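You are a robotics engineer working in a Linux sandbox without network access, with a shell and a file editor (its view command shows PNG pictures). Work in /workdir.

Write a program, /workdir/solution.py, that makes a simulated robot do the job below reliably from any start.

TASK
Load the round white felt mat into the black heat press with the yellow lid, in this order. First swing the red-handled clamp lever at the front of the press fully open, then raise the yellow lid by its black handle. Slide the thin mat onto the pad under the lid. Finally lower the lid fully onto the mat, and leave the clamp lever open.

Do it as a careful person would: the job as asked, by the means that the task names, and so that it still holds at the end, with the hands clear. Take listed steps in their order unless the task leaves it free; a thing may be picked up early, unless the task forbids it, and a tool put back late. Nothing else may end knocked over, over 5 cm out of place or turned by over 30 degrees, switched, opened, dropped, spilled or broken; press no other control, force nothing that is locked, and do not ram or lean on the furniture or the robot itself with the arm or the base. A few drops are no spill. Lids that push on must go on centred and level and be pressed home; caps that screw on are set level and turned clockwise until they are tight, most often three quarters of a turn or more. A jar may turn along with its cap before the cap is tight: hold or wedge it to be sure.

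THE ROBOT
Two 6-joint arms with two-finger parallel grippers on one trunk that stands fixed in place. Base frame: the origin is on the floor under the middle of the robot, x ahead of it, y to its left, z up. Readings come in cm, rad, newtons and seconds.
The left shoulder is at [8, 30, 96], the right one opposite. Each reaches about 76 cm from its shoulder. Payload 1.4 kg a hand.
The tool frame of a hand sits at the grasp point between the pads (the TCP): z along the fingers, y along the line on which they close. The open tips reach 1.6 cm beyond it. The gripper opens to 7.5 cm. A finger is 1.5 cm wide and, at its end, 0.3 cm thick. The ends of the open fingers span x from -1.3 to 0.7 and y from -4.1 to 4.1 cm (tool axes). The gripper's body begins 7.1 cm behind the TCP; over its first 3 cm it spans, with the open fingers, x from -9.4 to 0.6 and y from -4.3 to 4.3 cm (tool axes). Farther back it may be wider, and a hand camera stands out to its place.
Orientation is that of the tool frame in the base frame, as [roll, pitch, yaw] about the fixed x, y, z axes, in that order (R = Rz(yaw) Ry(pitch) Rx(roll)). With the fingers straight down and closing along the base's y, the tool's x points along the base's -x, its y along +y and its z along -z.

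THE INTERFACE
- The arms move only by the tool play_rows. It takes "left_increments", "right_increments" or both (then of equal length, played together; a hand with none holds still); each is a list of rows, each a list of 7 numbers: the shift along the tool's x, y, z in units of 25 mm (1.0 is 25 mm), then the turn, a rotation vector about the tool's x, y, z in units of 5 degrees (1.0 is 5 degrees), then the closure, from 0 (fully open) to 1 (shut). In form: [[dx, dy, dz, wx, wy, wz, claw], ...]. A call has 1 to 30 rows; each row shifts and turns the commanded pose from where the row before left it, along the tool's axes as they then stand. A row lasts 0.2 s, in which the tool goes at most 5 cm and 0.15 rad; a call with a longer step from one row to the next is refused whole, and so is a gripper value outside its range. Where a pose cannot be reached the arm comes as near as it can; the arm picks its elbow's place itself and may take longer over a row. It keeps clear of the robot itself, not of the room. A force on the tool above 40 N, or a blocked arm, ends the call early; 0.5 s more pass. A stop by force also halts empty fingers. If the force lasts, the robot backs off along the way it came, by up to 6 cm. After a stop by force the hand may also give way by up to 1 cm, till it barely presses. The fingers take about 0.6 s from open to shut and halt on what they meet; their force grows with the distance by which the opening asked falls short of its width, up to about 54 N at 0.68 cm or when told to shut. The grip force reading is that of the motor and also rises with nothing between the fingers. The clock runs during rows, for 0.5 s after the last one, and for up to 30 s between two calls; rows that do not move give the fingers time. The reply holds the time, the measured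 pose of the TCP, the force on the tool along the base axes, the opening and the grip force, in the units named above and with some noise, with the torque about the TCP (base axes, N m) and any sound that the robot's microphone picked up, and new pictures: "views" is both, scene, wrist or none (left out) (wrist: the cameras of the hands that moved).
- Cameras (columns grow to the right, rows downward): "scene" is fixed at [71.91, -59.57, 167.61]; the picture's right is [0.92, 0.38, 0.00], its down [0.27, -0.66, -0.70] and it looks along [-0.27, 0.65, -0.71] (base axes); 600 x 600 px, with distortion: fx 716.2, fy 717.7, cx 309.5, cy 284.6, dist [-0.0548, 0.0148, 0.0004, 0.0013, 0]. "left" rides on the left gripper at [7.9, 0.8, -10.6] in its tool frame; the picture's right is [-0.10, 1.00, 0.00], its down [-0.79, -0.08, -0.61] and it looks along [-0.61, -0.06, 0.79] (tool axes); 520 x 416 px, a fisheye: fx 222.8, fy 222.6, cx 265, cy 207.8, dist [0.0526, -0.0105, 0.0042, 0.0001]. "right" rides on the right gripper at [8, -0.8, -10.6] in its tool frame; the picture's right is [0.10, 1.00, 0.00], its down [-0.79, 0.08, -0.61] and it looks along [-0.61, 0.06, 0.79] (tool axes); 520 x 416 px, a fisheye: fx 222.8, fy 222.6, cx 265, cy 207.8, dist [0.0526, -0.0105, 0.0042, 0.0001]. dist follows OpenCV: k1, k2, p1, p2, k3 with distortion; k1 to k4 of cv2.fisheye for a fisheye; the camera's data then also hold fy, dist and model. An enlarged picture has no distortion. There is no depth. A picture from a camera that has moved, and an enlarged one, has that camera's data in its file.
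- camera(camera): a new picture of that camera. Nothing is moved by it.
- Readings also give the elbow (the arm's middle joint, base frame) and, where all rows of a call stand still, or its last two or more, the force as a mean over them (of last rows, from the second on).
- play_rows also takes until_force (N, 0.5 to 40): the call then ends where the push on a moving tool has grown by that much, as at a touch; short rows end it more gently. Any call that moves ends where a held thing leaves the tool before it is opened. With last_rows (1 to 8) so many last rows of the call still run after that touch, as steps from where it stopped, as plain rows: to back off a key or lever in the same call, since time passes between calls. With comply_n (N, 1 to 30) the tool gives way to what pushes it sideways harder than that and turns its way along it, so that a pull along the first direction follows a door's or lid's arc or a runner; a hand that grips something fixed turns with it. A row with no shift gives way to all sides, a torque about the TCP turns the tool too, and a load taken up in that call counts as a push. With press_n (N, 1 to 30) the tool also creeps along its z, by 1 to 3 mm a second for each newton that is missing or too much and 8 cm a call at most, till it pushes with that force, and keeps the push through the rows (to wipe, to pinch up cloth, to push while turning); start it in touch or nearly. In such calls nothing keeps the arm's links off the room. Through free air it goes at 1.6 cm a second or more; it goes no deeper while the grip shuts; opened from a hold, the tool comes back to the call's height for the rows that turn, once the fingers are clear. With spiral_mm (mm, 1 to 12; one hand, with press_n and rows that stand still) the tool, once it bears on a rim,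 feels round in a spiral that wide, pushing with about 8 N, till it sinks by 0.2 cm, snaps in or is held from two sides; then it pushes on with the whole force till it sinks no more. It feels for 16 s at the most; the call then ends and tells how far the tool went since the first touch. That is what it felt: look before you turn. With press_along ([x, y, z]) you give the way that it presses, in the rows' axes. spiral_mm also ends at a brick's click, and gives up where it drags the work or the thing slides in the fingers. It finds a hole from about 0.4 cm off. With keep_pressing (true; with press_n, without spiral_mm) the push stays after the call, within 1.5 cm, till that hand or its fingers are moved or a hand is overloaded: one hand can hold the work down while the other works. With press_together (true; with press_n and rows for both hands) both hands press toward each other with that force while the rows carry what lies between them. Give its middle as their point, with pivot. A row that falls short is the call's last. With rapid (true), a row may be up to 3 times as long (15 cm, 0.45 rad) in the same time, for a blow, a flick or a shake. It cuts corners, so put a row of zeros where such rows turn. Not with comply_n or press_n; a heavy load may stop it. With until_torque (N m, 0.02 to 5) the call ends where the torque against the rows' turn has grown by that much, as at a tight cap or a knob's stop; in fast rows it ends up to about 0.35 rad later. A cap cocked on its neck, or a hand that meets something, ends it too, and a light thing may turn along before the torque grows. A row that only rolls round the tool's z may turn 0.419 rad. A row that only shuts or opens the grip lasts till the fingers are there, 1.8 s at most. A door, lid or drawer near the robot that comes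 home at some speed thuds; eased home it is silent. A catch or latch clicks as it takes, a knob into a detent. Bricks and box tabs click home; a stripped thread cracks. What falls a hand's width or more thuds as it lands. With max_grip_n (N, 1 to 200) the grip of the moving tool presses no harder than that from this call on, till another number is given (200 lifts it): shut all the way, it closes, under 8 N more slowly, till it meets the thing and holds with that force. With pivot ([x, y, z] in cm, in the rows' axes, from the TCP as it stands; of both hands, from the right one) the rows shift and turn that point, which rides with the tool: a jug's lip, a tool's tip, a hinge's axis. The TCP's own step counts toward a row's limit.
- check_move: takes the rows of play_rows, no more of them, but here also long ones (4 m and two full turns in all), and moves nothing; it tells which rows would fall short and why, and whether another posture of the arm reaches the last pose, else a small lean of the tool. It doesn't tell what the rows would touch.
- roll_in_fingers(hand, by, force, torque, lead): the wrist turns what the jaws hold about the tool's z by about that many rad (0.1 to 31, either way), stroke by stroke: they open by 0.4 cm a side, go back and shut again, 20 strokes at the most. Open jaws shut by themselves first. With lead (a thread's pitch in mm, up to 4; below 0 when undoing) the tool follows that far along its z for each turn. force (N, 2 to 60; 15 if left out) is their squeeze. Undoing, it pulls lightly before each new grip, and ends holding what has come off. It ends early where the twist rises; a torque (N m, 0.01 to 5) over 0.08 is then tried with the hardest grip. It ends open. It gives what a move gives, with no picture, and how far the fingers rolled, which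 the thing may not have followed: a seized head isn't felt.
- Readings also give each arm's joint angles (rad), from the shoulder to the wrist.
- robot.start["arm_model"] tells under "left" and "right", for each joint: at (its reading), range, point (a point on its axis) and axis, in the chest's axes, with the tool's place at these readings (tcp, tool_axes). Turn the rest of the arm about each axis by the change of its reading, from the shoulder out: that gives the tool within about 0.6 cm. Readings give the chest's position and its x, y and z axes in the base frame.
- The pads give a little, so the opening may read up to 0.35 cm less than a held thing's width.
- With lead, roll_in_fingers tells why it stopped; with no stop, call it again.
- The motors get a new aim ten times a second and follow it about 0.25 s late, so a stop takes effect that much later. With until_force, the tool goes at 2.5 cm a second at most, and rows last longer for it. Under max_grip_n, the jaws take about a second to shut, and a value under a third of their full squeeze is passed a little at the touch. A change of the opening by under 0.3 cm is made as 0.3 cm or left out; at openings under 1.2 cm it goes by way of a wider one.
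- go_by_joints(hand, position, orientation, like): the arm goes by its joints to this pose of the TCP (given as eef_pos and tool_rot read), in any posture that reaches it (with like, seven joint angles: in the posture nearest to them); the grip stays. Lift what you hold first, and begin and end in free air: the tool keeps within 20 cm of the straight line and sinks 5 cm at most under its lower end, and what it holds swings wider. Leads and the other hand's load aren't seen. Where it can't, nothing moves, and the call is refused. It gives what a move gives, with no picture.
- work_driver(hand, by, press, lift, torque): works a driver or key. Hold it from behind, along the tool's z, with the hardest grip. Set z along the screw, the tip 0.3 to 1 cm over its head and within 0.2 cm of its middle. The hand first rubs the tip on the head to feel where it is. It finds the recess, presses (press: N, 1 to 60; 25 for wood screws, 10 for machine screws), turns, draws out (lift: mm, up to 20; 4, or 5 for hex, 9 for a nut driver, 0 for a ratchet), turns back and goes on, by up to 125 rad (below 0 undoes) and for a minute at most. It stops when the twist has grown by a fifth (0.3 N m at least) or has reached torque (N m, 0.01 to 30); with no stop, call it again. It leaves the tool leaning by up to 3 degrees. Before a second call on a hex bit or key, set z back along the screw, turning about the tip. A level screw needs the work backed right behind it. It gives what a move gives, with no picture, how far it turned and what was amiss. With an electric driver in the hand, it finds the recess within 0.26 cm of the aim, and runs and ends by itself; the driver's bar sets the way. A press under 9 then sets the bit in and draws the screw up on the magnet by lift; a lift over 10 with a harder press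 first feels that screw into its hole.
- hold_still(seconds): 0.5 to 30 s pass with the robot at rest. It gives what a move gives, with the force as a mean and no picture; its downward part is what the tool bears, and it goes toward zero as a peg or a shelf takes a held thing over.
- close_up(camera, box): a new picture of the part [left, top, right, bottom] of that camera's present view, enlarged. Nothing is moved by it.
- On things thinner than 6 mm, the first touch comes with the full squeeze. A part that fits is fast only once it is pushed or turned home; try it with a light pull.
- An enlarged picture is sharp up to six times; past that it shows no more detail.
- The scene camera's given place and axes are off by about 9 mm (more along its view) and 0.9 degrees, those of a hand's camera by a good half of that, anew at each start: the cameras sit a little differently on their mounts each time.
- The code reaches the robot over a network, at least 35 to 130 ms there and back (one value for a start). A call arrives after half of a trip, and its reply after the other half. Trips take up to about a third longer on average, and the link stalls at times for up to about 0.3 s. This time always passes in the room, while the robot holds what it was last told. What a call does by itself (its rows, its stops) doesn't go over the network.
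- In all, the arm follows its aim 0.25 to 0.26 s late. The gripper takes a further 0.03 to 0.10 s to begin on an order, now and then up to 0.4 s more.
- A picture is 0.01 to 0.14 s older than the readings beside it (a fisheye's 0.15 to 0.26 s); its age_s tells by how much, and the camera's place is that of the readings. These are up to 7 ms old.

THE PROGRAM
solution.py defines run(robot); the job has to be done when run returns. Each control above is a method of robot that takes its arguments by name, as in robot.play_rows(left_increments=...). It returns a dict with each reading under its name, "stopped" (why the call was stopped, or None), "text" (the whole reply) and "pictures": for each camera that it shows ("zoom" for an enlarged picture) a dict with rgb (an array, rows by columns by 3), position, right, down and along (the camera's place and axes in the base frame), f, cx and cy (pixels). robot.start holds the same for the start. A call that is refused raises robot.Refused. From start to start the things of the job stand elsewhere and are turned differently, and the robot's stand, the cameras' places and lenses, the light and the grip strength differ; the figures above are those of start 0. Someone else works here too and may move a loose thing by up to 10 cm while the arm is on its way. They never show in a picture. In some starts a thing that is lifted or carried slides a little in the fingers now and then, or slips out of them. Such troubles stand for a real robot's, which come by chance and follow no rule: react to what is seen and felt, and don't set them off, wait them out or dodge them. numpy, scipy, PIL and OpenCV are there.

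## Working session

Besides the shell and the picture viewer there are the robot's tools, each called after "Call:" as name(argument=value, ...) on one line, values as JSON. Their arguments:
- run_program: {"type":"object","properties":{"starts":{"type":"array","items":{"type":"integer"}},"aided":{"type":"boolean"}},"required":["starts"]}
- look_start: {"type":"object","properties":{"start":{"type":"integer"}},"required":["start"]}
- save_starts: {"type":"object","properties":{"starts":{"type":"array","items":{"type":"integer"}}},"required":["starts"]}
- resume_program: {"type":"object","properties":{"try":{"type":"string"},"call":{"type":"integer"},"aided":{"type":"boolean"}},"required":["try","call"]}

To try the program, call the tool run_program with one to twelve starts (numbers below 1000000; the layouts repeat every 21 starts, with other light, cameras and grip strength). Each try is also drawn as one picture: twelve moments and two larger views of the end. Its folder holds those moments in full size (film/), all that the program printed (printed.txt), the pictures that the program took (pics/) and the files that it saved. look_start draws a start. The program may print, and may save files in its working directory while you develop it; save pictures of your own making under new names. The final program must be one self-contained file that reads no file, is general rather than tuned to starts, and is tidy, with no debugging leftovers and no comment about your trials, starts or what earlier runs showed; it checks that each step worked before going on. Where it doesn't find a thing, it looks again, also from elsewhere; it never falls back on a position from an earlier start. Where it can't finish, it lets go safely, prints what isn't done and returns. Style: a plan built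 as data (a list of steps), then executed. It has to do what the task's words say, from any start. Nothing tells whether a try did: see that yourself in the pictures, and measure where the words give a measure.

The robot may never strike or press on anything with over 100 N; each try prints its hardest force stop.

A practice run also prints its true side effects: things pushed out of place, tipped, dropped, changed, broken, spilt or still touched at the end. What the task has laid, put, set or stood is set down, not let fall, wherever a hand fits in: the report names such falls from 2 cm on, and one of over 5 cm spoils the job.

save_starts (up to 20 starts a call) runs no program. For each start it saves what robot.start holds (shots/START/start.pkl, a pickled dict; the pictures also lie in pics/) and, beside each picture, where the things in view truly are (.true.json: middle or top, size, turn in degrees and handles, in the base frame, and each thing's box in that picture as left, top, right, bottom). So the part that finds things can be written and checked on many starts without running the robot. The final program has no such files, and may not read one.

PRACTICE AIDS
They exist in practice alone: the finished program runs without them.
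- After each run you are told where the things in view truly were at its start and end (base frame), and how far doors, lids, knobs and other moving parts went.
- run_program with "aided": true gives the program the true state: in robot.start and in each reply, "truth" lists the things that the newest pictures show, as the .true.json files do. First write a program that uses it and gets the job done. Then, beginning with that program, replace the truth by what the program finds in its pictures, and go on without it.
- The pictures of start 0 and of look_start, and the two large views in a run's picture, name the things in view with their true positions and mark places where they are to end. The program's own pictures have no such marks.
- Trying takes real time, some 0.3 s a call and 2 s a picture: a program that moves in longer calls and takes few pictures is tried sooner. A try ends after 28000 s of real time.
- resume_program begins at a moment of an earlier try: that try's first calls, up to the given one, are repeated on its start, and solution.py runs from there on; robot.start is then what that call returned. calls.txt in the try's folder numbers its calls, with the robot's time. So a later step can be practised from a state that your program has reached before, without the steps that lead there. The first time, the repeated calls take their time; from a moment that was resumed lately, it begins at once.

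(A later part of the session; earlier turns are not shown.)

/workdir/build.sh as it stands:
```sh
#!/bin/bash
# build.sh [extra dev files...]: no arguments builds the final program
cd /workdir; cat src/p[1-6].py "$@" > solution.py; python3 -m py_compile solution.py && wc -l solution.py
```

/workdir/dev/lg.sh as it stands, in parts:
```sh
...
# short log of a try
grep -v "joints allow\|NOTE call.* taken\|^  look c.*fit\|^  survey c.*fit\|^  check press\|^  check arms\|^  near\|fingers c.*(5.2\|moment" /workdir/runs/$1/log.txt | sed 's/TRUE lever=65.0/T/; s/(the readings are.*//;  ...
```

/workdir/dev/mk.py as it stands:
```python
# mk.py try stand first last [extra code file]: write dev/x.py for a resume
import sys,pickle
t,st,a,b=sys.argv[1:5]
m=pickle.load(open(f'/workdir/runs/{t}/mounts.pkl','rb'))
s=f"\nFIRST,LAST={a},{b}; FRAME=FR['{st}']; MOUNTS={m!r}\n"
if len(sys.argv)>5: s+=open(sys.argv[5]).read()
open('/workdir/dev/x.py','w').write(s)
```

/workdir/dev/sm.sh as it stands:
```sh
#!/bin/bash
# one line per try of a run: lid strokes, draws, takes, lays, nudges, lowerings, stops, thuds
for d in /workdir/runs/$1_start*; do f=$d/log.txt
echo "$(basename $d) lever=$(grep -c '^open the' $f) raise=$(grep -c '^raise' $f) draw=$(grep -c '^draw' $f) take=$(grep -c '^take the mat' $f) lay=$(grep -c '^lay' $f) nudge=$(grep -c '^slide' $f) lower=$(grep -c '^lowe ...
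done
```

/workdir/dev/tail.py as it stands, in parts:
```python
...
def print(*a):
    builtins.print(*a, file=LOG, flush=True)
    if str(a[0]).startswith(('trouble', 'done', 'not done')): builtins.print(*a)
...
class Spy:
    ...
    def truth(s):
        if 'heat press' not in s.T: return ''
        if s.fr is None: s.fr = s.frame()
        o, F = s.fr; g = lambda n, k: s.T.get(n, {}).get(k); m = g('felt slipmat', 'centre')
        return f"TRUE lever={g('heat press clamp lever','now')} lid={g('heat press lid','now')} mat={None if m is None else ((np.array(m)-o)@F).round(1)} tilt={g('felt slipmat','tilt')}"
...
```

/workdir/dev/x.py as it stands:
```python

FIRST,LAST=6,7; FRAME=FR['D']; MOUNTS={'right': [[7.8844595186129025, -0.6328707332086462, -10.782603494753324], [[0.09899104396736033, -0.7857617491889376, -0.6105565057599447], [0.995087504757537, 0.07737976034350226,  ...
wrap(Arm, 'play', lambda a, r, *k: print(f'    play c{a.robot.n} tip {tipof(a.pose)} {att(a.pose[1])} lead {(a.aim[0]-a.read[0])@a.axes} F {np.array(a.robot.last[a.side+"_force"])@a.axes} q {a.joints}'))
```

Call:
run_program(starts=[6,7,11,13,14,15,16,19,20,3], aided=true)

```text
start 6: the program ran to its end; ended at 291 s after 195 calls; force stops 0; side effects: none; picture: runs/039_start6/film.png
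truly, at the start (base frame, cm): heat press clamp lever middle [57.0, -18.0, 95.8], turned to -0.0 degrees (shut 0.0, open 65.0); heat press lid middle [67.1, -7.8, 89.9], turned to -0.0 degrees (shut 0.0, open 65.0); felt slipmat middle [44.8, 5.5, 80.1], turned 151.0 degrees; board wiper middle [33.9, 19.8, 81.5], turned 135.0 degrees; sprung clamp tongue middle [58.3, -16.6, 90.0], slid to 0.22 (shut 0.0, open 0.5); heat press switch middle [63.2, -25.2, 83.1], turned to -18.0 degrees (shut -18.0, open 18.0); desk fan speed dial middle [54.1, 21.5, 84.7], turned to 0.0 degrees (shut 0.0, open 120.0); desk fan middle [59.0, 26.5, 99.9], turned -45.0 degrees; desk fan vanes middle [56.1, 23.6, 106.5], turned to 0.0 degrees (shut 0.0, open 180.0); fan cord middle [63.6, 42.1, 83.8]; fan plug middle [64.9, 46.5, 97.0], turned -45.0 degrees; heat press middle [69.3, -5.7, 88.0], turned -45.0 degrees
truly, at the end (base frame, cm): heat press clamp lever middle [52.0, -23.0, 89.3], turned to 65.0 degrees (shut 0.0, open 65.0); heat press lid middle [67.1, -7.8, 89.9], turned to 0.1 degrees (shut 0.0, open 65.0); felt slipmat middle [66.8, -7.4, 87.3], turned 131.0 degrees; heat press pad top [67.2, -7.8, 87.2], turned -45.0 degrees; board wiper middle [33.9, 19.8, 81.5], turned 135.0 degrees; desk fan vanes middle [56.1, 23.6, 106.5], turned to 0.0 degrees (shut 0.0, open 180.0); desk fan speed dial middle [54.1, 21.5, 84.7], turned to 0.0 degrees (shut 0.0, open 120.0); desk fan middle [59.0, 26.5, 99.9], turned -45.0 degrees; sprung clamp tongue middle [58.3, -16.6, 90.3], slid to -0.0 (shut 0.0, open 0.5); heat press temperature knob middle [59.8, -21.5, 83.7], turned to 0.0 degrees (shut -135.0, open 135.0); fan plug middle [64.9, 46.5, 97.0], turned -45.0 degrees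; fan cord middle [63.6, 42.1, 83.8]
truly, parts that move: heat press clamp lever turns from 0 (shut) to 65 (open) degrees: -0 at the start, -0 to 65 on the way, 65 at the end; heat press lid turns from 0 (shut) to 65 (open) degrees: -0 at the start, -0 to 53.5 on the way, 0.1 at the end; sprung clamp tongue slides from 0 (shut) to 5 (open) mm: 2.2 at the start, -0 to 2.2 on the way, -0 at the end; heat press switch turns from -18 (shut) to 18 (open) degrees: -18 at the start, -18 to -18 on the way, -18 at the end; desk fan speed dial turns from 0 (shut) to 120 (open) degrees: 0 at the start, 0 to 0 on the way, 0 at the end; desk fan vanes turns from 0 (shut) to 180 (open) degrees: 0 at the start, 0 to 0 on the way, 0 at the end; heat press temperature knob turns from -135 (shut) to 135 (open) degrees: -0 at the start, -0 to -0 on the way, 0 at the end
done: the mat lies on the pad, the lid is down and the clamp lever is open

start 7: the program ran to its end; ended at 316 s after 233 calls; force stops 0; side effects: none; picture: runs/039_start7/film.png
truly, at the start (base frame, cm): heat press clamp lever middle [57.0, -18.0, 95.8], turned to -0.0 degrees (shut 0.0, open 65.0); heat press lid middle [67.1, -7.8, 89.9], turned to -0.0 degrees (shut 0.0, open 65.0); felt slipmat middle [45.3, 4.5, 80.1], turned -45.0 degrees; board wiper middle [33.9, 19.8, 81.5], turned 135.0 degrees; heat press temperature knob middle [59.8, -21.5, 83.7], turned to -0.0 degrees (shut -135.0, open 135.0); sprung clamp tongue middle [58.3, -16.6, 90.0], slid to 0.22 (shut 0.0, open 0.5); heat press switch middle [63.2, -25.2, 83.1], turned to -18.0 degrees (shut -18.0, open 18.0); desk fan speed dial middle [54.1, 21.7, 84.9], turned to 0.0 degrees (shut 0.0, open 120.0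); desk fan middle [59.2, 26.7, 100.0], turned -45.0 degrees; desk fan vanes middle [56.3, 23.8, 106.6], turned to -0.3 degrees (shut 0.0, open 180.0); fan cord middle [63.6, 42.1, 83.8]; fan plug middle [64.9, 46.5, 97.0], turned -45.0 degrees; heat press middle [69.3, -5.7, 88.0], turned -45.0 degrees
truly, at the end (base frame, cm): heat press clamp lever middle [52.0, -23.0, 89.3], turned to 65.0 degrees (shut 0.0, open 65.0); heat press lid middle [67.1, -7.8, 90.0], turned to 0.2 degrees (shut 0.0, open 65.0); felt slipmat middle [67.2, -7.8, 87.3], turned -68.0 degrees; heat press pad top [67.2, -7.8, 87.2], turned -45.0 degrees; board wiper middle [33.9, 19.8, 81.5], turned 135.0 degrees; desk fan vanes middle [56.1, 23.7, 106.5], turned to -0.3 degrees (shut 0.0, open 180.0); desk fan speed dial middle [54.1, 21.6, 84.7], turned to 0.0 degrees (shut 0.0, open 120.0); desk fan middle [59.1, 26.6, 99.9], turned -45.0 degrees; sprung clamp tongue middle [58.3, -16.6, 90.3], slid to -0.0 (shut 0.0, open 0.5); heat press temperature knob middle [59.8, -21.5, 83.7], turned to 0.0 degrees (shut -135.0, open 135.0); fan plug middle [64.9, 46.5, 97.0], turned -45.0 degrees; fan cord middle [63.6, 42.1, 83.8]
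truly, parts that move: heat press clamp lever turns from 0 (shut) to 65 (open) degrees: -0 at the start, -0 to 65 on the way, 65 at the end; heat press lid turns from 0 (shut) to 65 (open) degrees: -0 at the start, -0 to 55.2 on the way, 0.2 at the end; heat press temperature knob turns from -135 (shut) to 135 (open) degrees: -0 at the start, -0 to -0 on the way, 0 at the end; sprung clamp tongue slides from 0 (shut) to 5 (open) mm: 2.2 at the start, -0 to 2.2 on the way, -0 at the end; heat press switch turns from -18 (shut) to 18 (open) degrees: -18 at the start, -18 to -18 on the way, -18 at the end; desk fan speed dial turns from 0 (shut) to 120 (open) degrees: 0 at the start, 0 to 0 on the way, 0 at the end; desk fan vanes turns from 0 (shut) to 180 (open) degrees: -0.3 at the start, -0.3 to -0.3 on the way, -0.3 at the end
trouble: the mat is no longer where it was
done: the mat lies on the pad, the lid is down and the clamp lever is open

start 11: the program ran to its end; ended at 280 s after 193 calls; force stops 0; side effects: none; picture: runs/039_start11/film.png
truly, at the start (base frame, cm): heat press clamp lever middle [57.0, -18.0, 95.8], turned to -0.0 degrees (shut 0.0, open 65.0); heat press lid middle [67.1, -7.8, 89.9], turned to -0.0 degrees (shut 0.0, open 65.0); felt slipmat middle [44.5, 4.1, 80.1], turned -131.0 degrees; board wiper middle [33.9, 19.8, 81.5], turned 135.0 degrees; heat press temperature knob middle [59.8, -21.5, 83.7], turned to -0.0 degrees (shut -135.0, open 135.0); sprung clamp tongue middle [58.3, -16.6, 90.0], slid to 0.22 (shut 0.0, open 0.5); heat press switch middle [63.2, -25.2, 83.1], turned to -18.0 degrees (shut -18.0, open 18.0); desk fan speed dial middle [54.1, 21.5, 84.7], turned to 0.0 degrees (shut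 0.0, open 120.0); desk fan middle [59.0, 26.5, 99.9], turned -45.0 degrees; desk fan vanes middle [56.1, 23.6, 106.5], turned to 0.0 degrees (shut 0.0, open 180.0); fan cord middle [63.6, 42.1, 83.8]; fan plug middle [64.9, 46.5, 97.0], turned -45.0 degrees; heat press middle [69.3, -5.7, 88.0], turned -45.0 degrees
truly, at the end (base frame, cm): heat press clamp lever middle [52.0, -23.0, 89.3], turned to 65.0 degrees (shut 0.0, open 65.0); heat press lid middle [67.1, -7.8, 90.0], turned to 0.2 degrees (shut 0.0, open 65.0); felt slipmat middle [66.9, -7.5, 87.4], turned -158.0 degrees; heat press pad top [67.2, -7.8, 87.2], turned -45.0 degrees; board wiper middle [33.9, 19.8, 81.5], turned 135.0 degrees; desk fan vanes middle [56.1, 23.6, 106.5], turned to 0.0 degrees (shut 0.0, open 180.0); desk fan speed dial middle [54.1, 21.5, 84.7], turned to 0.0 degrees (shut 0.0, open 120.0); desk fan middle [59.0, 26.5, 99.9], turned -45.0 degrees; sprung clamp tongue middle [58.3, -16.6, 90.4], slid to -0.0 (shut 0.0, open 0.5); heat press temperature knob middle [59.8, -21.5, 83.7], turned to 0.0 degrees (shut -135.0, open 135.0); fan plug middle [64.9, 46.5, 97.0], turned -45.0 degrees; fan cord middle [63.6, 42.1, 83.8]
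truly, parts that move: heat press clamp lever turns from 0 (shut) to 65 (open) degrees: -0 at the start, -0 to 65 on the way, 65 at the end; heat press lid turns from 0 (shut) to 65 (open) degrees: -0 at the start, -0 to 53.9 on the way, 0.2 at the end; heat press temperature knob turns from -135 (shut) to 135 (open) degrees: -0 at the start, -0 to -0 on the way, 0 at the end; sprung clamp tongue slides from 0 (shut) to 5 (open) mm: 2.2 at the start, -0 to 2.2 on the way, -0 at the end; heat press switch turns from -18 (shut) to 18 (open) degrees: -18 at the start, -18 to -18 on the way, -18 at the end; desk fan speed dial turns from 0 (shut) to 120 (open) degrees: 0 at the start, 0 to 0 on the way, 0 at the end; desk fan vanes turns from 0 (shut) to 180 (open) degrees: 0 at the start, 0 to 0 on the way, 0 at the end
done: the mat lies on the pad, the lid is down and the clamp lever is open

start 13: the program ran to its end; ended at 265 s after 175 calls; force stops 0; side effects: none; picture: runs/039_start13/film.png
truly, at the start (base frame, cm): heat press clamp lever middle [57.0, -18.0, 95.8], turned to -0.0 degrees (shut 0.0, open 65.0); heat press lid middle [67.1, -7.8, 89.9], turned to -0.0 degrees (shut 0.0, open 65.0); felt slipmat middle [40.4, 1.5, 80.1], turned -134.0 degrees; board wiper middle [33.9, 19.8, 81.5], turned 135.0 degrees; heat press temperature knob middle [59.8, -21.5, 83.7], turned to -0.0 degrees (shut -135.0, open 135.0); sprung clamp tongue middle [58.3, -16.6, 90.0], slid to 0.22 (shut 0.0, open 0.5); heat press switch middle [63.2, -25.2, 83.1], turned to -18.0 degrees (shut -18.0, open 18.0); desk fan speed dial middle [54.1, 21.5, 84.7], turned to 0.0 degrees (shut 0.0, open 120.0); desk fan middle [59.0, 26.5, 99.9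], turned -45.0 degrees; desk fan vanes middle [56.1, 23.6, 106.5], turned to 0.0 degrees (shut 0.0, open 180.0); fan cord middle [63.6, 42.1, 83.8]; fan plug middle [64.9, 46.5, 97.0], turned -45.0 degrees; heat press middle [69.3, -5.7, 88.0], turned -45.0 degrees
truly, at the end (base frame, cm): heat press clamp lever middle [52.0, -23.0, 89.3], turned to 65.0 degrees (shut 0.0, open 65.0); heat press lid middle [67.1, -7.8, 90.0], turned to 0.2 degrees (shut 0.0, open 65.0); felt slipmat middle [66.7, -7.6, 87.4], turned -163.0 degrees; heat press pad top [67.2, -7.8, 87.2], turned -45.0 degrees; board wiper middle [33.9, 19.8, 81.5], turned 135.0 degrees; desk fan vanes middle [56.1, 23.6, 106.5], turned to 0.0 degrees (shut 0.0, open 180.0); desk fan speed dial middle [54.1, 21.5, 84.7], turned to 0.0 degrees (shut 0.0, open 120.0); desk fan middle [59.0, 26.5, 99.9], turned -45.0 degrees; sprung clamp tongue middle [58.3, -16.6, 90.3], slid to -0.0 (shut 0.0, open 0.5); heat press temperature knob middle [59.8, -21.5, 83.7], turned to 0.0 degrees (shut -135.0, open 135.0); fan cord middle [63.6, 42.1, 83.8]
truly, parts that move: heat press clamp lever turns from 0 (shut) to 65 (open) degrees: -0 at the start, -0 to 65 on the way, 65 at the end; heat press lid turns from 0 (shut) to 65 (open) degrees: -0 at the start, -0 to 53.8 on the way, 0.2 at the end; heat press temperature knob turns from -135 (shut) to 135 (open) degrees: -0 at the start, -0 to -0 on the way, 0 at the end; sprung clamp tongue slides from 0 (shut) to 5 (open) mm: 2.2 at the start, -0 to 2.2 on the way, -0 at the end; heat press switch turns from -18 (shut) to 18 (open) degrees: -18 at the start, -18 to -18 on the way, -18 at the end; desk fan speed dial turns from 0 (shut) to 120 (open)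 degrees: 0 at the start, 0 to 0 on the way, 0 at the end; desk fan vanes turns from 0 (shut) to 180 (open) degrees: 0 at the start, 0 to 0 on the way, 0 at the end
done: the mat lies on the pad, the lid is down and the clamp lever is open

start 14: the program ran to its end; ended at 296 s after 206 calls; force stops 0; side effects: none; picture: runs/039_start14/film.png
truly, at the start (base frame, cm): heat press clamp lever middle [57.0, -18.0, 95.8], turned to -0.0 degrees (shut 0.0, open 65.0); heat press lid middle [67.1, -7.8, 89.9], turned to -0.0 degrees (shut 0.0, open 65.0); felt slipmat middle [48.6, 6.2, 80.1], turned -138.0 degrees; board wiper middle [33.9, 19.8, 81.5], turned 135.0 degrees; heat press temperature knob middle [59.8, -21.5, 83.7], turned to -0.0 degrees (shut -135.0, open 135.0); sprung clamp tongue middle [58.3, -16.6, 90.0], slid to 0.22 (shut 0.0, open 0.5); desk fan speed dial middle [54.1, 21.5, 84.7], turned to 0.0 degrees (shut 0.0, open 120.0); desk fan middle [59.0, 26.5, 99.9], turned -45.0 degrees; desk fan vanes middle [56.1, 23.6, 106.5], turned to 0.0 degrees (shut 0.0, open 180.0); fan cord middle [63.6, 42.1, 83.8]; fan plug middle [64.9, 46.5, 97.0], turned -45.0 degrees; heat press middle [69.3, -5.7, 88.0], turned -45.0 degrees
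truly, at the end (base frame, cm): heat press clamp lever middle [52.0, -23.0, 89.3], turned to 65.0 degrees (shut 0.0, open 65.0); heat press lid middle [67.1, -7.8, 90.0], turned to 0.3 degrees (shut 0.0, open 65.0); felt slipmat middle [66.8, -7.5, 87.4], turned -160.0 degrees; heat press pad top [67.2, -7.8, 87.2], turned -45.0 degrees; board wiper middle [33.9, 19.8, 81.5], turned 135.0 degrees; desk fan vanes middle [56.1, 23.6, 106.5], turned to 0.0 degrees (shut 0.0, open 180.0); desk fan speed dial middle [54.1, 21.5, 84.7], turned to 0.0 degrees (shut 0.0, open 120.0); desk fan middle [59.0, 26.5, 99.9], turned -45.0 degrees; sprung clamp tongue middle [58.3, -16.6, 90.4], slid to -0.0 (shut 0.0, open 0.5); heat press temperature knob middle [59.8, -21.5, 83.7], turned to -0.0 degrees (shut -135.0, open 135.0); heat press switch middle [63.2, -25.2, 83.1], turned to -18.0 degrees (shut -18.0, open 18.0); fan plug middle [64.9, 46.5, 97.0], turned -45.0 degrees; fan cord middle [63.6, 42.1, 83.8]
truly, parts that move: heat press clamp lever turns from 0 (shut) to 65 (open) degrees: -0 at the start, -0 to 65 on the way, 65 at the end; heat press lid turns from 0 (shut) to 65 (open) degrees: -0 at the start, -0 to 53.9 on the way, 0.3 at the end; heat press temperature knob turns from -135 (shut) to 135 (open) degrees: -0 at the start, -0 to -0 on the way, -0 at the end; sprung clamp tongue slides from 0 (shut) to 5 (open) mm: 2.2 at the start, -0 to 2.2 on the way, -0 at the end; desk fan speed dial turns from 0 (shut) to 120 (open) degrees: 0 at the start, 0 to 0 on the way, 0 at the end; desk fan vanes turns from 0 (shut) to 180 (open) degrees: 0 at the start, 0 to 0 on the way, 0 at the end; heat press switch turns from -18 (shut) to 18 (open) degrees: -18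 at the start, -18 to -18 on the way, -18 at the end
done: the mat lies on the pad, the lid is down and the clamp lever is open

start 15: the program ran to its end; ended at 64 s after 49 calls; force stops 0; side effects: none; picture: runs/039_start15/film.png
truly, at the start (base frame, cm): heat press clamp lever middle [37.6, -53.0, 95.8], turned to -0.0 degrees (shut 0.0, open 65.0); heat press lid middle [51.9, -53.0, 89.9], turned to -0.0 degrees (shut 0.0, open 65.0); felt slipmat middle [47.6, -27.7, 80.1], turned -8.0 degrees; heat press switch middle [36.8, -62.5, 83.1], turned to -18.0 degrees (shut -18.0, open 18.0); heat press temperature knob middle [37.0, -57.5, 83.7], turned to -0.0 degrees (shut -135.0, open 135.0); sprung clamp tongue middle [39.5, -53.0, 90.0], slid to 0.22 (shut 0.0, open 0.5); side plate middle [54.0, 57.8, 92.0], turned 90.0 degrees; heat press middle [55.0, -53.0, 88.0], turned -90.0 degrees; top tea unit drawer middle [54.9, 67.5, 78.7], slid to 0.0 (shut 0.0, open 47.5); board wiper middle [48.0, -10.0, 81.5], turned 90.0 degrees; guitar tuner button middle [33.5, -100.2, 99.1], slid to -0.0 (shut 0.0, open 0.3); side plate middle [75.0, 57.8, 92.0], turned 90.0 degrees; slice of bread middle [75.1, 57.8, 92.3]
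truly, at the end (base frame, cm): heat press clamp lever middle [30.5, -53.0, 89.3], turned to 65.0 degrees (shut 0.0, open 65.0); heat press lid middle [51.9, -53.0, 89.9], turned to -0.0 degrees (shut 0.0, open 65.0); felt slipmat middle [47.6, -27.7, 80.1], turned -8.0 degrees; sponge middle [32.0, 54.8, 92.6]; sprung clamp tongue middle [39.5, -53.0, 90.2], slid to -0.0 (shut 0.0, open 0.5); heat press temperature knob middle [37.0, -57.5, 83.7], turned to 0.0 degrees (shut -135.0, open 135.0); board wiper middle [48.0, -10.0, 81.5], turned 90.0 degrees; heat press switch middle [36.8, -62.5, 83.1], turned to -18.0 degrees (shut -18.0, open 18.0); side plate middle [54.0, 57.8, 92.0], turned 90.0 degrees; heat press middle [55.0, -53.0, 88.0], turned -90.0 degrees; desk fan speed dial middle [63.5, -23.0, 84.7], turned to 0.0 degrees (shut 0.0, open 120.0); desk fan vanes middle [66.3, -23.0, 106.5], turned to 0.0 degrees (shut 0.0, open 180.0)
truly, parts that move: heat press clamp lever turns from 0 (shut) to 65 (open) degrees: -0 at the start, -0 to 65 on the way, 65 at the end; heat press lid turns from 0 (shut) to 65 (open) degrees: -0 at the start, -0 to -0 on the way, -0 at the end; heat press switch turns from -18 (shut) to 18 (open) degrees: -18 at the start, -18 to -18 on the way, -18 at the end; heat press temperature knob turns from -135 (shut) to 135 (open) degrees: -0 at the start, -0 to -0 on the way, 0 at the end; sprung clamp tongue slides from 0 (shut) to 5 (open) mm: 2.2 at the start, -0 to 2.2 on the way, -0 at the end; top tea unit drawer slides from 0 (shut) to 475 (open) mm: 0 at the start, 0 to 0 on the way, 0 at the end; guitar tuner button slides from 0 (shut) to 3 (open) mm: -0 at the start, -0 to -0 on the way, -0 at the end; desk fan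 speed dial turns from 0 (shut) to 120 (open) degrees: 0 at the start, 0 to 0 on the way, 0 at the end
trouble: no hand can take the lid's handle
trouble: no hand can take the lid's handle
trouble: no hand can take the lid's handle
trouble: no hand can take the lid's handle
trouble: no hand can take the lid's handle
trouble: no hand can take the lid's handle
trouble: no hand can take the lid's handle
trouble: no hand can take the lid's handle
not done: raise the lid; draw the mat to the table's edge; take the mat; lay the mat on the pad; slide the mat to the middle of the pad; lower the lid; take the hands away

start 16: the program ran to its end; ended at 233 s after 163 calls; force stops 0; side effects: none; picture: runs/039_start16/film.png
truly, at the start (base frame, cm): heat press clamp lever middle [37.6, -53.0, 95.8], turned to -0.0 degrees (shut 0.0, open 65.0); heat press lid middle [51.9, -53.0, 89.9], turned to -0.0 degrees (shut 0.0, open 65.0); felt slipmat middle [40.8, -28.5, 80.1], turned 91.0 degrees; heat press switch middle [36.8, -62.5, 83.1], turned to -18.0 degrees (shut -18.0, open 18.0); heat press temperature knob middle [37.0, -57.5, 83.7], turned to -0.0 degrees (shut -135.0, open 135.0); sprung clamp tongue middle [39.5, -53.0, 90.0], slid to 0.22 (shut 0.0, open 0.5); side plate middle [54.0, 57.8, 92.0], turned 90.0 degrees; heat press middle [55.0, -53.0, 88.0], turned -90.0 degrees; board wiper middle [48.0, -10.0, 81.5], turned 90.0 degrees; top tea unit drawer middle [54.9, 67.5, 78.7], slid to 0.0 (shut 0.0, open 47.5); guitar tuner button middle [33.5, -100.2, 99.1], slid to -0.0 (shut 0.0, open 0.3); side plate middle [75.0, 57.8, 92.0], turned 90.0 degrees
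truly, at the end (base frame, cm): heat press clamp lever middle [30.5, -53.0, 89.3], turned to 65.0 degrees (shut 0.0, open 65.0); heat press lid middle [51.9, -53.0, 90.0], turned to 0.2 degrees (shut 0.0, open 65.0); felt slipmat middle [52.2, -52.6, 87.3], turned 68.0 degrees; sponge middle [32.0, 54.8, 92.6]; sprung clamp tongue middle [39.5, -53.0, 90.3], slid to -0.0 (shut 0.0, open 0.5); heat press temperature knob middle [37.0, -57.5, 83.7], turned to 0.0 degrees (shut -135.0, open 135.0); board wiper middle [48.0, -10.0, 81.5], turned 90.0 degrees; side plate middle [54.0, 57.8, 92.0], turned 90.0 degrees; desk fan speed dial middle [63.5, -23.0, 84.7], turned to 0.0 degrees (shut 0.0, open 120.0); desk fan vanes middle [66.3, -23.0, 106.5], turned to 0.0 degrees (shut 0.0, open 180.0); heat press middle [55.0, -53.0, 88.0], turned -90.0 degrees
truly, parts that move: heat press clamp lever turns from 0 (shut) to 65 (open) degrees: -0 at the start, -0 to 65 on the way, 65 at the end; heat press lid turns from 0 (shut) to 65 (open) degrees: -0 at the start, -0 to 54.8 on the way, 0.2 at the end; heat press switch turns from -18 (shut) to 18 (open) degrees: -18 at the start, -18 to -18 on the way, -18 at the end; heat press temperature knob turns from -135 (shut) to 135 (open) degrees: -0 at the start, -0 to -0 on the way, 0 at the end; sprung clamp tongue slides from 0 (shut) to 5 (open) mm: 2.2 at the start, -0 to 2.2 on the way, -0 at the end; top tea unit drawer slides from 0 (shut) to 475 (open) mm: 0 at the start, 0 to 0 on the way, 0 at the end; guitar tuner button slides from 0 (shut) to 3 (open) mm: -0 at the start, -0 to -0 on the way, -0 at the end; desk fan vanes turns from 0 (shut) to 180 (open) degrees: 0 at the start, 0 to 0 on the way, 0 at the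 end
done: the mat lies on the pad, the lid is down and the clamp lever is open

start 19: the program ran to its end; ended at 355 s after 251 calls; force stops 4, the hardest at 40 N; side effects: none; picture: runs/039_start19/film.png
truly, at the start (base frame, cm): heat press clamp lever middle [60.5, -14.4, 95.8], turned to -0.0 degrees (shut 0.0, open 65.0); heat press lid middle [70.7, -4.3, 89.9], turned to -0.0 degrees (shut 0.0, open 65.0); felt slipmat middle [48.4, 9.5, 80.1], turned -145.0 degrees; heat press pad top [70.7, -4.2, 87.2], turned -45.0 degrees; board wiper middle [37.5, 23.3, 81.5], turned 135.0 degrees; heat press temperature knob middle [63.3, -18.0, 83.7], turned to -0.0 degrees (shut -135.0, open 135.0); desk fan speed dial middle [57.6, 25.1, 84.7], turned to 0.0 degrees (shut 0.0, open 120.0); sprung clamp tongue middle [61.9, -13.1, 90.0], slid to 0.22 (shut 0.0, open 0.5); heat press switch middle [66.7, -21.7, 83.1], turned to -18.0 degrees (shut -18.0, open 18.0); desk fan middle [62.6, 30.0, 99.9], turned -45.0 degrees; desk fan vanes middle [59.6, 27.1, 106.5], turned to 0.0 degrees (shut 0.0, open 180.0); fan cord middle [67.1, 45.6, 83.8]; fan plug middle [68.5, 50.1, 97.0], turned -45.0 degrees; heat press middle [72.8, -2.1, 88.0], turned -45.0 degrees
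truly, at the end (base frame, cm): heat press clamp lever middle [55.5, -19.4, 89.3], turned to 65.0 degrees (shut 0.0, open 65.0); heat press lid middle [70.7, -4.3, 90.0], turned to 0.2 degrees (shut 0.0, open 65.0); felt slipmat middle [69.9, -4.2, 87.4], turned -166.0 degrees; heat press pad top [70.7, -4.2, 87.2], turned -45.0 degrees; board wiper middle [37.5, 23.3, 81.5], turned 135.0 degrees; desk fan vanes middle [59.6, 27.1, 106.5], turned to 0.0 degrees (shut 0.0, open 180.0); desk fan speed dial middle [57.6, 25.1, 84.7], turned to 0.0 degrees (shut 0.0, open 120.0); desk fan middle [62.6, 30.0, 99.9], turned -45.0 degrees; sprung clamp tongue middle [61.8, -13.1, 90.3], slid to -0.0 (shut 0.0, open 0.5); heat press temperature knob middle [63.3, -18.0, 83.7], turned to 0.0 degrees (shut -135.0, open 135.0)
truly, parts that move: heat press clamp lever turns from 0 (shut) to 65 (open) degrees: -0 at the start, -0 to 65 on the way, 65 at the end; heat press lid turns from 0 (shut) to 65 (open) degrees: -0 at the start, -0 to 56.1 on the way, 0.2 at the end; heat press temperature knob turns from -135 (shut) to 135 (open) degrees: -0 at the start, -0 to -0 on the way, 0 at the end; desk fan speed dial turns from 0 (shut) to 120 (open) degrees: 0 at the start, 0 to 0 on the way, 0 at the end; sprung clamp tongue slides from 0 (shut) to 5 (open) mm: 2.2 at the start, -0 to 2.2 on the way, -0 at the end; heat press switch turns from -18 (shut) to 18 (open) degrees: -18 at the start, -18 to -18 on the way, -18 at the end; desk fan vanes turns from 0 (shut) to 180 (open) degrees: 0 at the start, 0 to 0 on the way, 0 at the end
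trouble: the mat is no longer where it was
trouble: the left hand did not get to its place
done: the mat lies on the pad, the lid is down and the clamp lever is open

start 20: the program ran to its end; ended at 234 s after 172 calls; force stops 1, the hardest at 40 N; side effects: slipmat on the floor; slipmat was dropped, not set down; picture: runs/039_start20/film.png
truly, at the start (base frame, cm): heat press clamp lever middle [60.5, -14.4, 95.8], turned to -0.0 degrees (shut 0.0, open 65.0); heat press lid middle [70.7, -4.3, 89.9], turned to -0.0 degrees (shut 0.0, open 65.0); felt slipmat middle [43.3, 5.1, 80.1], turned 36.0 degrees; heat press pad top [70.7, -4.2, 87.2], turned -45.0 degrees; board wiper middle [37.5, 23.3, 81.5], turned 135.0 degrees; heat press temperature knob middle [63.3, -18.0, 83.7], turned to -0.0 degrees (shut -135.0, open 135.0); desk fan speed dial middle [57.6, 25.1, 84.7], turned to 0.0 degrees (shut 0.0, open 120.0); sprung clamp tongue middle [61.9, -13.1, 90.0], slid to 0.22 (shut 0.0, open 0.5); heat press switch middle [66.7, -21.7, 83.1], turned to -18.0 degrees (shut -18.0, open 18.0); desk fan middle [62.6, 30.0, 99.9], turned -45.0 degrees; desk fan vanes middle [59.6, 27.1, 106.5], turned to 0.0 degrees (shut 0.0, open 180.0); fan cord middle [67.1, 45.6, 83.8]; fan plug middle [68.5, 50.1, 97.0], turned -45.0 degrees; heat press middle [72.8, -2.1, 88.0], turned -45.0 degrees
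truly, at the end (base frame, cm): heat press clamp lever middle [55.5, -19.4, 89.3], turned to 65.0 degrees (shut 0.0, open 65.0); heat press lid middle [73.5, -1.4, 102.1], turned to 53.9 degrees (shut 0.0, open 65.0); felt slipmat middle [58.1, 20.4, 0.1], turned 7.0 degrees; heat press pad top [70.7, -4.2, 87.2], turned -45.0 degrees; board wiper middle [37.5, 23.3, 81.5], turned 135.0 degrees; desk fan vanes middle [59.6, 27.1, 106.5], turned to 0.0 degrees (shut 0.0, open 180.0); desk fan speed dial middle [57.6, 25.1, 84.7], turned to 0.0 degrees (shut 0.0, open 120.0); desk fan middle [62.6, 30.0, 99.9], turned -45.0 degrees; heat press temperature knob middle [63.3, -18.0, 83.7], turned to 0.0 degrees (shut -135.0, open 135.0)
truly, parts that move: heat press clamp lever turns from 0 (shut) to 65 (open) degrees: -0 at the start, -0 to 65 on the way, 65 at the end; heat press lid turns from 0 (shut) to 65 (open) degrees: -0 at the start, -0 to 54 on the way, 53.9 at the end; heat press temperature knob turns from -135 (shut) to 135 (open) degrees: -0 at the start, -0 to -0 on the way, 0 at the end; desk fan speed dial turns from 0 (shut) to 120 (open) degrees: 0 at the start, 0 to 0 on the way, 0 at the end; sprung clamp tongue slides from 0 (shut) to 5 (open) mm: 2.2 at the start, -0 to 2.2 on the way, -0 at the end; heat press switch turns from -18 (shut) to 18 (open) degrees: -18 at the start, -18 to -18 on the way, -18 at the end; desk fan vanes turns from 0 (shut) to 180 (open) degrees: 0 at the start, 0 to 0 on the way, 0 at the end
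trouble: the mat does not lie flat in the fingers
trouble: no hand can get there
trouble: no hand can get there
trouble: no hand can get there
trouble: no hand can get there
trouble: no hand can get there
trouble: no hand can get there
trouble: no hand can get there
trouble: no hand can get there
trouble: no hand can get there
trouble: no hand can get there
trouble: no hand can get there
not done: draw the mat to the table's edge; take the mat; lay the mat on the pad; slide the mat to the middle of the pad; lower the lid; take the hands away

start 3: the program ran to its end; ended at 241 s after 178 calls; force stops 2, the hardest at 40 N; side effects: slipmat tipped; slipmat on the floor; slipmat was dropped, not set down; picture: runs/039_start3/film.png
truly, at the start (base frame, cm): heat press clamp lever middle [60.5, -14.4, 95.8], turned to -0.0 degrees (shut 0.0, open 65.0); heat press lid middle [70.7, -4.3, 89.9], turned to -0.0 degrees (shut 0.0, open 65.0); felt slipmat middle [46.0, 7.4, 80.1], turned 52.0 degrees; board wiper middle [37.5, 23.3, 81.5], turned 135.0 degrees; heat press temperature knob middle [63.3, -18.0, 83.7], turned to -0.0 degrees (shut -135.0, open 135.0); desk fan speed dial middle [57.6, 25.1, 84.7], turned to 0.0 degrees (shut 0.0, open 120.0); sprung clamp tongue middle [61.9, -13.1, 90.0], slid to 0.22 (shut 0.0, open 0.5); desk fan middle [62.6, 30.0, 99.9], turned -45.0 degrees; desk fan vanes middle [59.6, 27.1, 106.5], turned to 0.0 degrees (shut 0.0, open 180.0); fan cord middle [67.1, 45.6, 83.8]; fan plug middle [68.5, 50.1, 97.0], turned -45.0 degrees; heat press middle [72.8, -2.1, 88.0], turned -45.0 degrees
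truly, at the end (base frame, cm): heat press clamp lever middle [55.5, -19.4, 89.3], turned to 65.0 degrees (shut 0.0, open 65.0); heat press lid middle [73.7, -1.3, 102.3], turned to 54.8 degrees (shut 0.0, open 65.0); felt slipmat middle [30.8, -15.5, 0.1], turned -142.0 degrees; heat press pad top [70.7, -4.2, 87.2], turned -45.0 degrees; board wiper middle [37.5, 23.3, 81.5], turned 135.0 degrees; desk fan vanes middle [59.6, 27.1, 106.5], turned to 0.0 degrees (shut 0.0, open 180.0); desk fan speed dial middle [57.6, 25.1, 84.7], turned to 0.0 degrees (shut 0.0, open 120.0); desk fan middle [62.6, 30.0, 99.9], turned -45.0 degrees; heat press temperature knob middle [63.3, -18.0, 83.7], turned to 0.0 degrees (shut -135.0, open 135.0)
truly, parts that move: heat press clamp lever turns from 0 (shut) to 65 (open) degrees: -0 at the start, -0 to 65 on the way, 65 at the end; heat press lid turns from 0 (shut) to 65 (open) degrees: -0 at the start, -0 to 54.8 on the way, 54.8 at the end; heat press temperature knob turns from -135 (shut) to 135 (open) degrees: -0 at the start, -0 to -0 on the way, 0 at the end; desk fan speed dial turns from 0 (shut) to 120 (open) degrees: 0 at the start, 0 to 0 on the way, 0 at the end; sprung clamp tongue slides from 0 (shut) to 5 (open) mm: 2.2 at the start, -0 to 2.2 on the way, -0 at the end; desk fan vanes turns from 0 (shut) to 180 (open) degrees: 0 at the start, 0 to 0 on the way, 0 at the end; heat press switch turns from -18 (shut) to 18 (open) degrees: -18 at the start, -18 to -18 on the way, -18 at the end
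trouble: the mat does not lie flat in the fingers
trouble: no hand can get there
trouble: no hand can get there
trouble: no hand can get there
trouble: no hand can get there
trouble: no hand can get there
trouble: no hand can get there
trouble: no hand can get there
trouble: no hand can get there
trouble: no hand can get there
trouble: no hand can get there
trouble: no hand can get there
not done: draw the mat to the table's edge; take the mat; lay the mat on the pad; slide the mat to the middle of the pad; lower the lid; take the hands away
```

```bash
cd /workdir; dev/sm.sh 039
```

```text
039_start11 lever=1 raise=3 draw=1 take=1 lay=1 nudge=2 lower=1 force=0 slip=1 reach=1 thud=0 nofit=1 up= lever=65.0 lid=53.8  end= lever=65.0 lid=0.2 mat=[0.  0.4 7.4]
039_start13 lever=1 raise=4 draw=1 take=1 lay=1 nudge=2 lower=1 force=0 slip=0 reach=0 thud=0 nofit=0 up= lever=65.0 lid=53.8  end= lever=65.0 lid=0.2 mat=[-0.2  0.5  7.4]
039_start14 lever=1 raise=4 draw=1 take=1 lay=1 nudge=2 lower=1 force=0 slip=0 reach=1 thud=0 nofit=0 up= lever=65.0 lid=53.6  end= lever=65.0 lid=0.3 mat=[-0.   0.5  7.4]
039_start15 lever=1 raise=8 draw=0 take=0 lay=0 nudge=0 lower=0 force=0 slip=0 reach=0 thud=0 nofit=0 up= end=
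039_start16 lever=1 raise=2 draw=1 take=1 lay=1 nudge=2 lower=2 force=0 slip=1 reach=0 thud=0 nofit=1 up= lever=65.0 lid=54.8  end= lever=65.0 lid=0.2 mat=[0.2 0.4 7.3]
039_start19 lever=1 raise=5 draw=2 take=1 lay=1 nudge=3 lower=2 force=4 slip=0 reach=0 thud=0 nofit=0 up= lever=65.0 lid=56.1  end= lever=65.0 lid=0.2 mat=[-0.5  0.6  7.4]
039_start20 lever=1 raise=4 draw=12 take=1 lay=0 nudge=0 lower=0 force=1 slip=0 reach=0 thud=1 nofit=0 up= lever=65.0 lid=53.9  end=
039_start3 lever=1 raise=3 draw=12 take=1 lay=0 nudge=0 lower=0 force=2 slip=0 reach=0 thud=1 nofit=2 up= lever=65.0 lid=54.8  end=
039_start6 lever=1 raise=4 draw=1 take=1 lay=1 nudge=2 lower=1 force=0 slip=0 reach=1 thud=1 nofit=2 up= lever=65.0 lid=53.4  end= lever=65.0 lid=0.1 mat=[0.  0.6 7.3]
039_start7 lever=1 raise=3 draw=2 take=1 lay=1 nudge=4 lower=1 force=0 slip=0 reach=0 thud=1 nofit=0 up= lever=65.0 lid=55.1  end= lever=65.0 lid=0.2 mat=[ 0.  -0.   7.3]
```

```bash
cd /workdir && sed 's/TRUE lever=65.0/T/' runs/039_start15/log.txt | cut -c1-150 | head -22; for s in 20 3; do echo == $s; grep -m1 -A22 "^draw" runs/039_start$s/log.txt | sed 's/TRUE lever=65.0/T/' | cut -c1-150; done
```

```text
  check press_is_located False lid=0.0 lever=0.0 TRUE lever=-0.0 lid=-0.0 mat=[-4.4 25.3  0.1] tilt=0
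find the press and the table's edge
  survey c5 fit 0.71 0.74 0.36 lid -0.3 lever -0.0
  look c6 r [-26.   22.8  20.2](-2,60) fit 0.89 0.92 0.86 lid -0.1 lever -0.0 org [ 52.  -52.7  81. ] tw [ 0.8  3.9 -3.9]
  look c7 l [-24.4  83.5  21.2](2,55) fit 0.73 0.57 0.00 lid -0.2 lever 0.0 org [ 50.7 -53.4  80.1] tw [-0.7 -1.  -0.9]
  -> c7 t=14.1 Fmax=4 lid=0.0 held=None
  check press_is_located True lid=0.0 lever=0.0 TRUE lever=-0.0 lid=-0.0 mat=[-4.4 25.3  0.1] tilt=0
  survey c8 fit 0.71 0.74 0.45 lid -0.3 lever -0.1
  check lever_is_open False lid=0.0 lever=0.0 TRUE lever=-0.0 lid=-0.0 mat=[-4.4 25.3  0.1] tilt=0
open the clamp lever
  look c10 r [-19.1   1.7  24.1](5,50) fit 0.89 0.92 0.64 lid 0.3 lever 0.0 org [ 51.7 -54.2  81.1] tw [-2.3  3.8 -1.5]
  look c12 r [-19.    0.   24.3](0,49) fit 0.88 0.90 0.86 lid 0.1 lever -0.0 org [ 51.5 -54.1  81. ] tw [-1.9  3.4 -1.6]
  fingers c17 (0, 15) gap 2.0 at [-15.31   0.21  18.76]
  fingers c20 (5.2,) gap 5.2 at [-25.15  -0.09   9.51]
  -> c21 t=40.5 Fmax=15 lid=0.0 held=None
  survey c22 fit 0.70 0.72 0.40 lid -0.3 lever 64.5
  look c23 r [-29.2   0.1  15. ](1,33) fit 0.84 0.84 0.42 lid 0.0 lever 65.5 org [ 51.5 -54.1  81. ] tw [-1.9  3.4 -1.6]
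  check lever_is_open True lid=0.0 lever=65.0 T lid=-0.0 mat=[-4.4 25.3  0.1] tilt=0
  survey c24 fit 0.71 0.74 0.45 lid -0.3 lever 65.5
  check lid_is_up False lid=0.0 lever=65.0 T lid=-0.0 mat=[-4.4 25.3  0.1] tilt=0
raise the lid
trouble: no hand can take the lid's handle
== 20
draw the mat to the table's edge
  look c88 l [-15.4  26.2   9. ](-1,69) fit 0.85 0.55 0.00 lid 53.7 lever 63.6 org [71. -4. 80.] tw [0.6 2.4 1. ]
  near [-12.76  26.16   0.3 ] T lid=53.9 mat=[-12.8  26.    0.1] tilt=0
  near [-12.67  25.89   0.3 ] T lid=53.9 mat=[-12.8  26.    0.1] tilt=0
  wiped to [-18.2  24.2   1. ] for [-18.7  23.8   0.3]
  -> c98 t=148.0 Fmax=10 lid=53.9 held=None
  look c99 l [-20.4  23.9   7.8](4,68) fit 0.84 0.53 0.00 lid 53.9 lever 63.6 org [71.2 -4.  80.3] tw [-0.1  2.5  1.1]
  mat [-17.88  23.76   0.3 ] T lid=53.9 mat=[-17.7  23.5   0.1] tilt=0
take the mat
  look c103 r [-26.   28.1  10.4](-50,40) fit 0.88 0.96 0.00 lid 54.0 lever 63.6 org [70.9 -4.  80. ] tw [ 0.1 -0.1 -2. ]
  near [-17.71  23.69   0.3 ] T lid=53.9 mat=[-17.7  23.5   0.1] tilt=0
  near [-17.66  23.79   0.3 ] T lid=53.9 mat=[-17.7  23.5   0.1] tilt=0
  fingers c116 (0, 12.0) gap 0.0 at [-23.9   26.1    0.91]
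  fingers c117 (0,) gap 0.0 at [-23.9   26.1    0.91]
trouble: the mat does not lie flat in the fingers
   !! NOTE call 119 heard: thud, thud
  check take_mat False lid=53.9 lever=63.6 T lid=53.9 mat=[ 30.3   2.5 -72.1] tilt=64
  look c120 r [-25.9  28.1   5.9](-53,38) fit 0.83 0.98 0.00 lid 53.8 lever 63.6 org [70.9 -3.9 80. ] tw [ 0.2 -0.4 -2.1]
  survey c121 fit 0.73 0.68 0.47 lid 53.9 lever 63.6
  look c123 r [-27.5   3.7  29.5](-10,46) fit 0.89 0.83 0.73 lid 53.9 lever 63.6 org [70.8 -3.9 79.9] tw [ 0.1 -0.1 -2.3]
  survey c124 fit 0.73 0.68 0.47 lid 53.9 lever 63.6
  look c126 r [-23.8  20.1  25.8](-25,51) fit 0.89 0.83 0.42 lid 54.2 lever 63.7 org [71.  -3.9 79.9] tw [ 0.3  0.1 -2.4]
  mat [-15.28 -16.31   0.3 ] T lid=53.9 mat=[  8.5  26.3 -79.9] tilt=0
== 3
draw the mat to the table's edge
  look c81 l [-11.4  27.2   8.6](-18,68) fit 0.87 0.65 0.00 lid 54.9 lever 65.0 org [71.8 -3.9 79.8] tw [1.9 1.3 3.2]
  near [-9.13 25.92  0.3 ] T lid=54.8 mat=[-9.2 25.7  0.1] tilt=0
  near [-9.32 26.07  0.3 ] T lid=54.8 mat=[-9.2 25.7  0.1] tilt=0
  wiped to [-18.1  23.8   1.2] for [-18.5  23.9   0.3]
  -> c94 t=140.4 Fmax=11 lid=54.7 held=None
  look c95 l [-20.3  24.5   7.6](-16,69) fit 0.73 0.50 0.58 lid 54.8 lever 65.0 org [71.9 -4.  80. ] tw [1.3 1.9 3. ]
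  mat [-17.77  23.6    0.3 ] T lid=54.8 mat=[-17.6  23.1   0.1] tilt=0
take the mat
  look c99 r [-26.1  27.3  10.6](-51,39) fit 0.89 0.98 0.00 lid 54.6 lever 65.0 org [71.  -3.9 79.7] tw [1.3 0.4 0.5]
  near [-17.52  23.38   0.3 ] T lid=54.8 mat=[-17.6  23.1   0.1] tilt=0
  near [-17.57  23.14   0.3 ] T lid=54.8 mat=[-17.6  23.1   0.1] tilt=0
  fingers c113 (0, 12.0) gap 0.0 at [-24.    25.69   0.14]
  fingers c114 (0,) gap 0.0 at [-24.    25.69   0.14]
trouble: the mat does not lie flat in the fingers
   !! NOTE call 116 heard: thud
  check take_mat False lid=54.7 lever=65.0 T lid=54.8 mat=[-36.2  20.2 -79.9] tilt=180
  look c117 r [-26.1  27.3   5.3](-52,40) fit 0.90 0.85 0.00 lid 54.6 lever 65.0 org [71.1 -3.9 79.7] tw [1.3 0.2 0.5]
  survey c118 fit 0.72 0.77 0.62 lid 54.8 lever 65.0
  look c120 r [-27.3   3.8  29.2](-10,46) fit 0.80 0.76 0.82 lid 54.9 lever 65.0 org [70.9 -4.  79.9] tw [ 1.   0.2 -0.1]
  survey c121 fit 0.73 0.78 0.62 lid 54.8 lever 65.0
  look c123 r [-23.9  19.9  26.1](-26,50) fit 0.91 0.84 0.58 lid 55.0 lever 65.0 org [71.1 -4.1 79.7] tw [ 1.2 -0.4 -0. ]
  mat [-15.69 -16.37   0.3 ] T lid=54.8 mat=[-36.2  20.2 -79.9] tilt=180
```

```bash
cd /workdir && sed -n 100,120p runs/039_start20/calls.txt | tr '\n' ';'; echo; ls runs/039_start20/pics | grep png | tr '\n' ' '; grep -h "(0, 12" runs/03[169]_*/log.txt | cut -c1-70; cat dev/mont.py
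```

```text
100 155.7 s play_rows;101 156.9 s play_rows;102 163.1 s play_rows;103 163.2 s camera;104 164.2 s play_rows;105 165.8 s play_rows;106 166.7 s play_rows;107 167.5 s play_rows;108 168.3 s play_rows;109 169.3 s play_rows;110 169.3 s camera;111 171.0 s play_rows;112 171.8 s play_rows;113 172.5 s play_rows;114 173.3 s play_rows;115 174.1 s play_rows;116 178.5 s play_rows;117 179.3 s play_rows;118 180.1 s play_rows;119 181.8 s play_rows;120 181.9 s camera;
000_left.png 000_right.png 000_scene.png 006_scene.png 007_right.png 008_left.png 009_scene.png 010_right.png 013_right.png 031_scene.png 032_scene.png 035_right.png 050_scene.png 052_right.png 064_scene.png 066_right.png 080_scene.png 086_left.png 100_scene.png 101_left.png 102_scene.png 104_left.png 110_left.png 117_left.png 122_right.png 130_right.png 141_right.png 142_scene.png 144_right.png 145_scene.png 147_right.png 150_right.png 153_right.png 156_right.png 160_right.png 163_right.png 164_scene.png 166_right.png 167_scene.png 169_right.png 172_right.png 175_right.png 178_right.png 182_right.png 183_scene.png 185_right.png 186_scene.png 188_right.png 191_right.png 194_right.png   fingers c122 (0, 12) gap 2.37 at [-23.46  26.67   0.75]
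  fingers c103 (0, 12) gap 2.7 at [-23.59  26.62   0.55]
  fingers c175 (0, 12) gap 2.78 at [-23.9   26.3    0.67]
  fingers c119 (0, 12) gap 2.86 at [-23.51  25.64   0.69]
  fingers c165 (0, 12) gap 2.7 at [-23.58  26.87   0.68]
  fingers c80 (0, 12.0) gap 2.64 at [-23.96  26.74   0.75]
  fingers c102 (0, 12.0) gap 2.9 at [-24.74  26.79   1.02]
  fingers c132 (0, 12.0) gap 1.57 at [-23.79  26.85   0.58]
  fingers c121 (0, 12.0) gap 2.94 at [-24.    25.43   0.72]
  fingers c133 (0, 12.0) gap 2.6 at [-23.48  26.66   0.71]
  fingers c105 (0, 12.0) gap 2.8 at [-23.41  27.3    0.83]
  fingers c110 (0, 12.0) gap 2.96 at [-24.05  26.42   0.83]
  fingers c113 (0, 12.0) gap 1.44 at [-22.76  26.38   5.66]
  fingers c108 (0, 12.0) gap 2.73 at [-24.11  26.5    0.52]
  fingers c128 (0, 12.0) gap 2.69 at [-24.52  26.47   0.68]
  fingers c85 (0, 12.0) gap 3.21 at [-23.44  27.05   0.76]
  fingers c88 (0, 12.0) gap 1.67 at [-22.32  27.28   4.53]
  fingers c152 (0, 12.0) gap 2.74 at [-23.93  26.48   0.78]
  fingers c116 (0, 12.0) gap 0.0 at [-23.9   26.1    0.91]
  fingers c113 (0, 12.0) gap 0.0 at [-24.    25.69   0.14]
  fingers c120 (0, 12.0) gap 3.0 at [-23.45  27.04   0.99]
  fingers c122 (0, 12.0) gap 2.99 at [-22.89  26.48   0.51]
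import sys
from PIL import Image, ImageDraw
def mont(files,out,cols=None,w=None):
    ims=[Image.open(f).convert('RGB') for f in files]
    if w: ims=[i.resize((w,int(i.height*w/i.width)),Image.LANCZOS) for i in ims]
    cols=cols or min(len(ims),3); W=max(i.width for i in ims); H=max(i.height for i in ims)
    M=Image.new('RGB',(W*cols,H*((len(ims)+cols-1)//cols)))
    for k,(i,f) in enumerate(zip(ims,files)):
        ImageDraw.Draw(i).text((2,2),f.split('/')[-1],fill=(0,255,255)); M.paste(i,((k%cols)*W,(k//cols)*H))
    M.save(out)
if __name__=='__main__':
    mont(sys.argv[3:],'/workdir/m.png',int(sys.argv[1]),int(sys.argv[2]))
```

```bash
cd /workdir && cat > dev/y.py <<'EOF'
def run(robot):
    robot = Spy(robot); robot.fr = (np.array(FRAME[0]), np.array(FRAME[1]))
    def step(gap, **k):
        r = robot.play_rows(right_increments=[[0,0,0,0,0,0,1-gap/7.5]], views='none', **k)
        robot.camera(camera='right'); r2 = robot.camera(camera='scene')
        print(gap, r['right_finger_gap'], r['right_gripper_force'], (np.array(r['right_eef_pos'])-FRAME[0])@np.array(FRAME[1]), robot.truth())
    for gap in (5.1, 3.6, 2.8, 2.0, 1.3, 0): step(gap, max_grip_n=12)
EOF
python3 dev/mk.py 039_start20 B 4 5 dev/y.py && ./build.sh dev/tail.py dev/x.py
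```

```text
1439 solution.py
```

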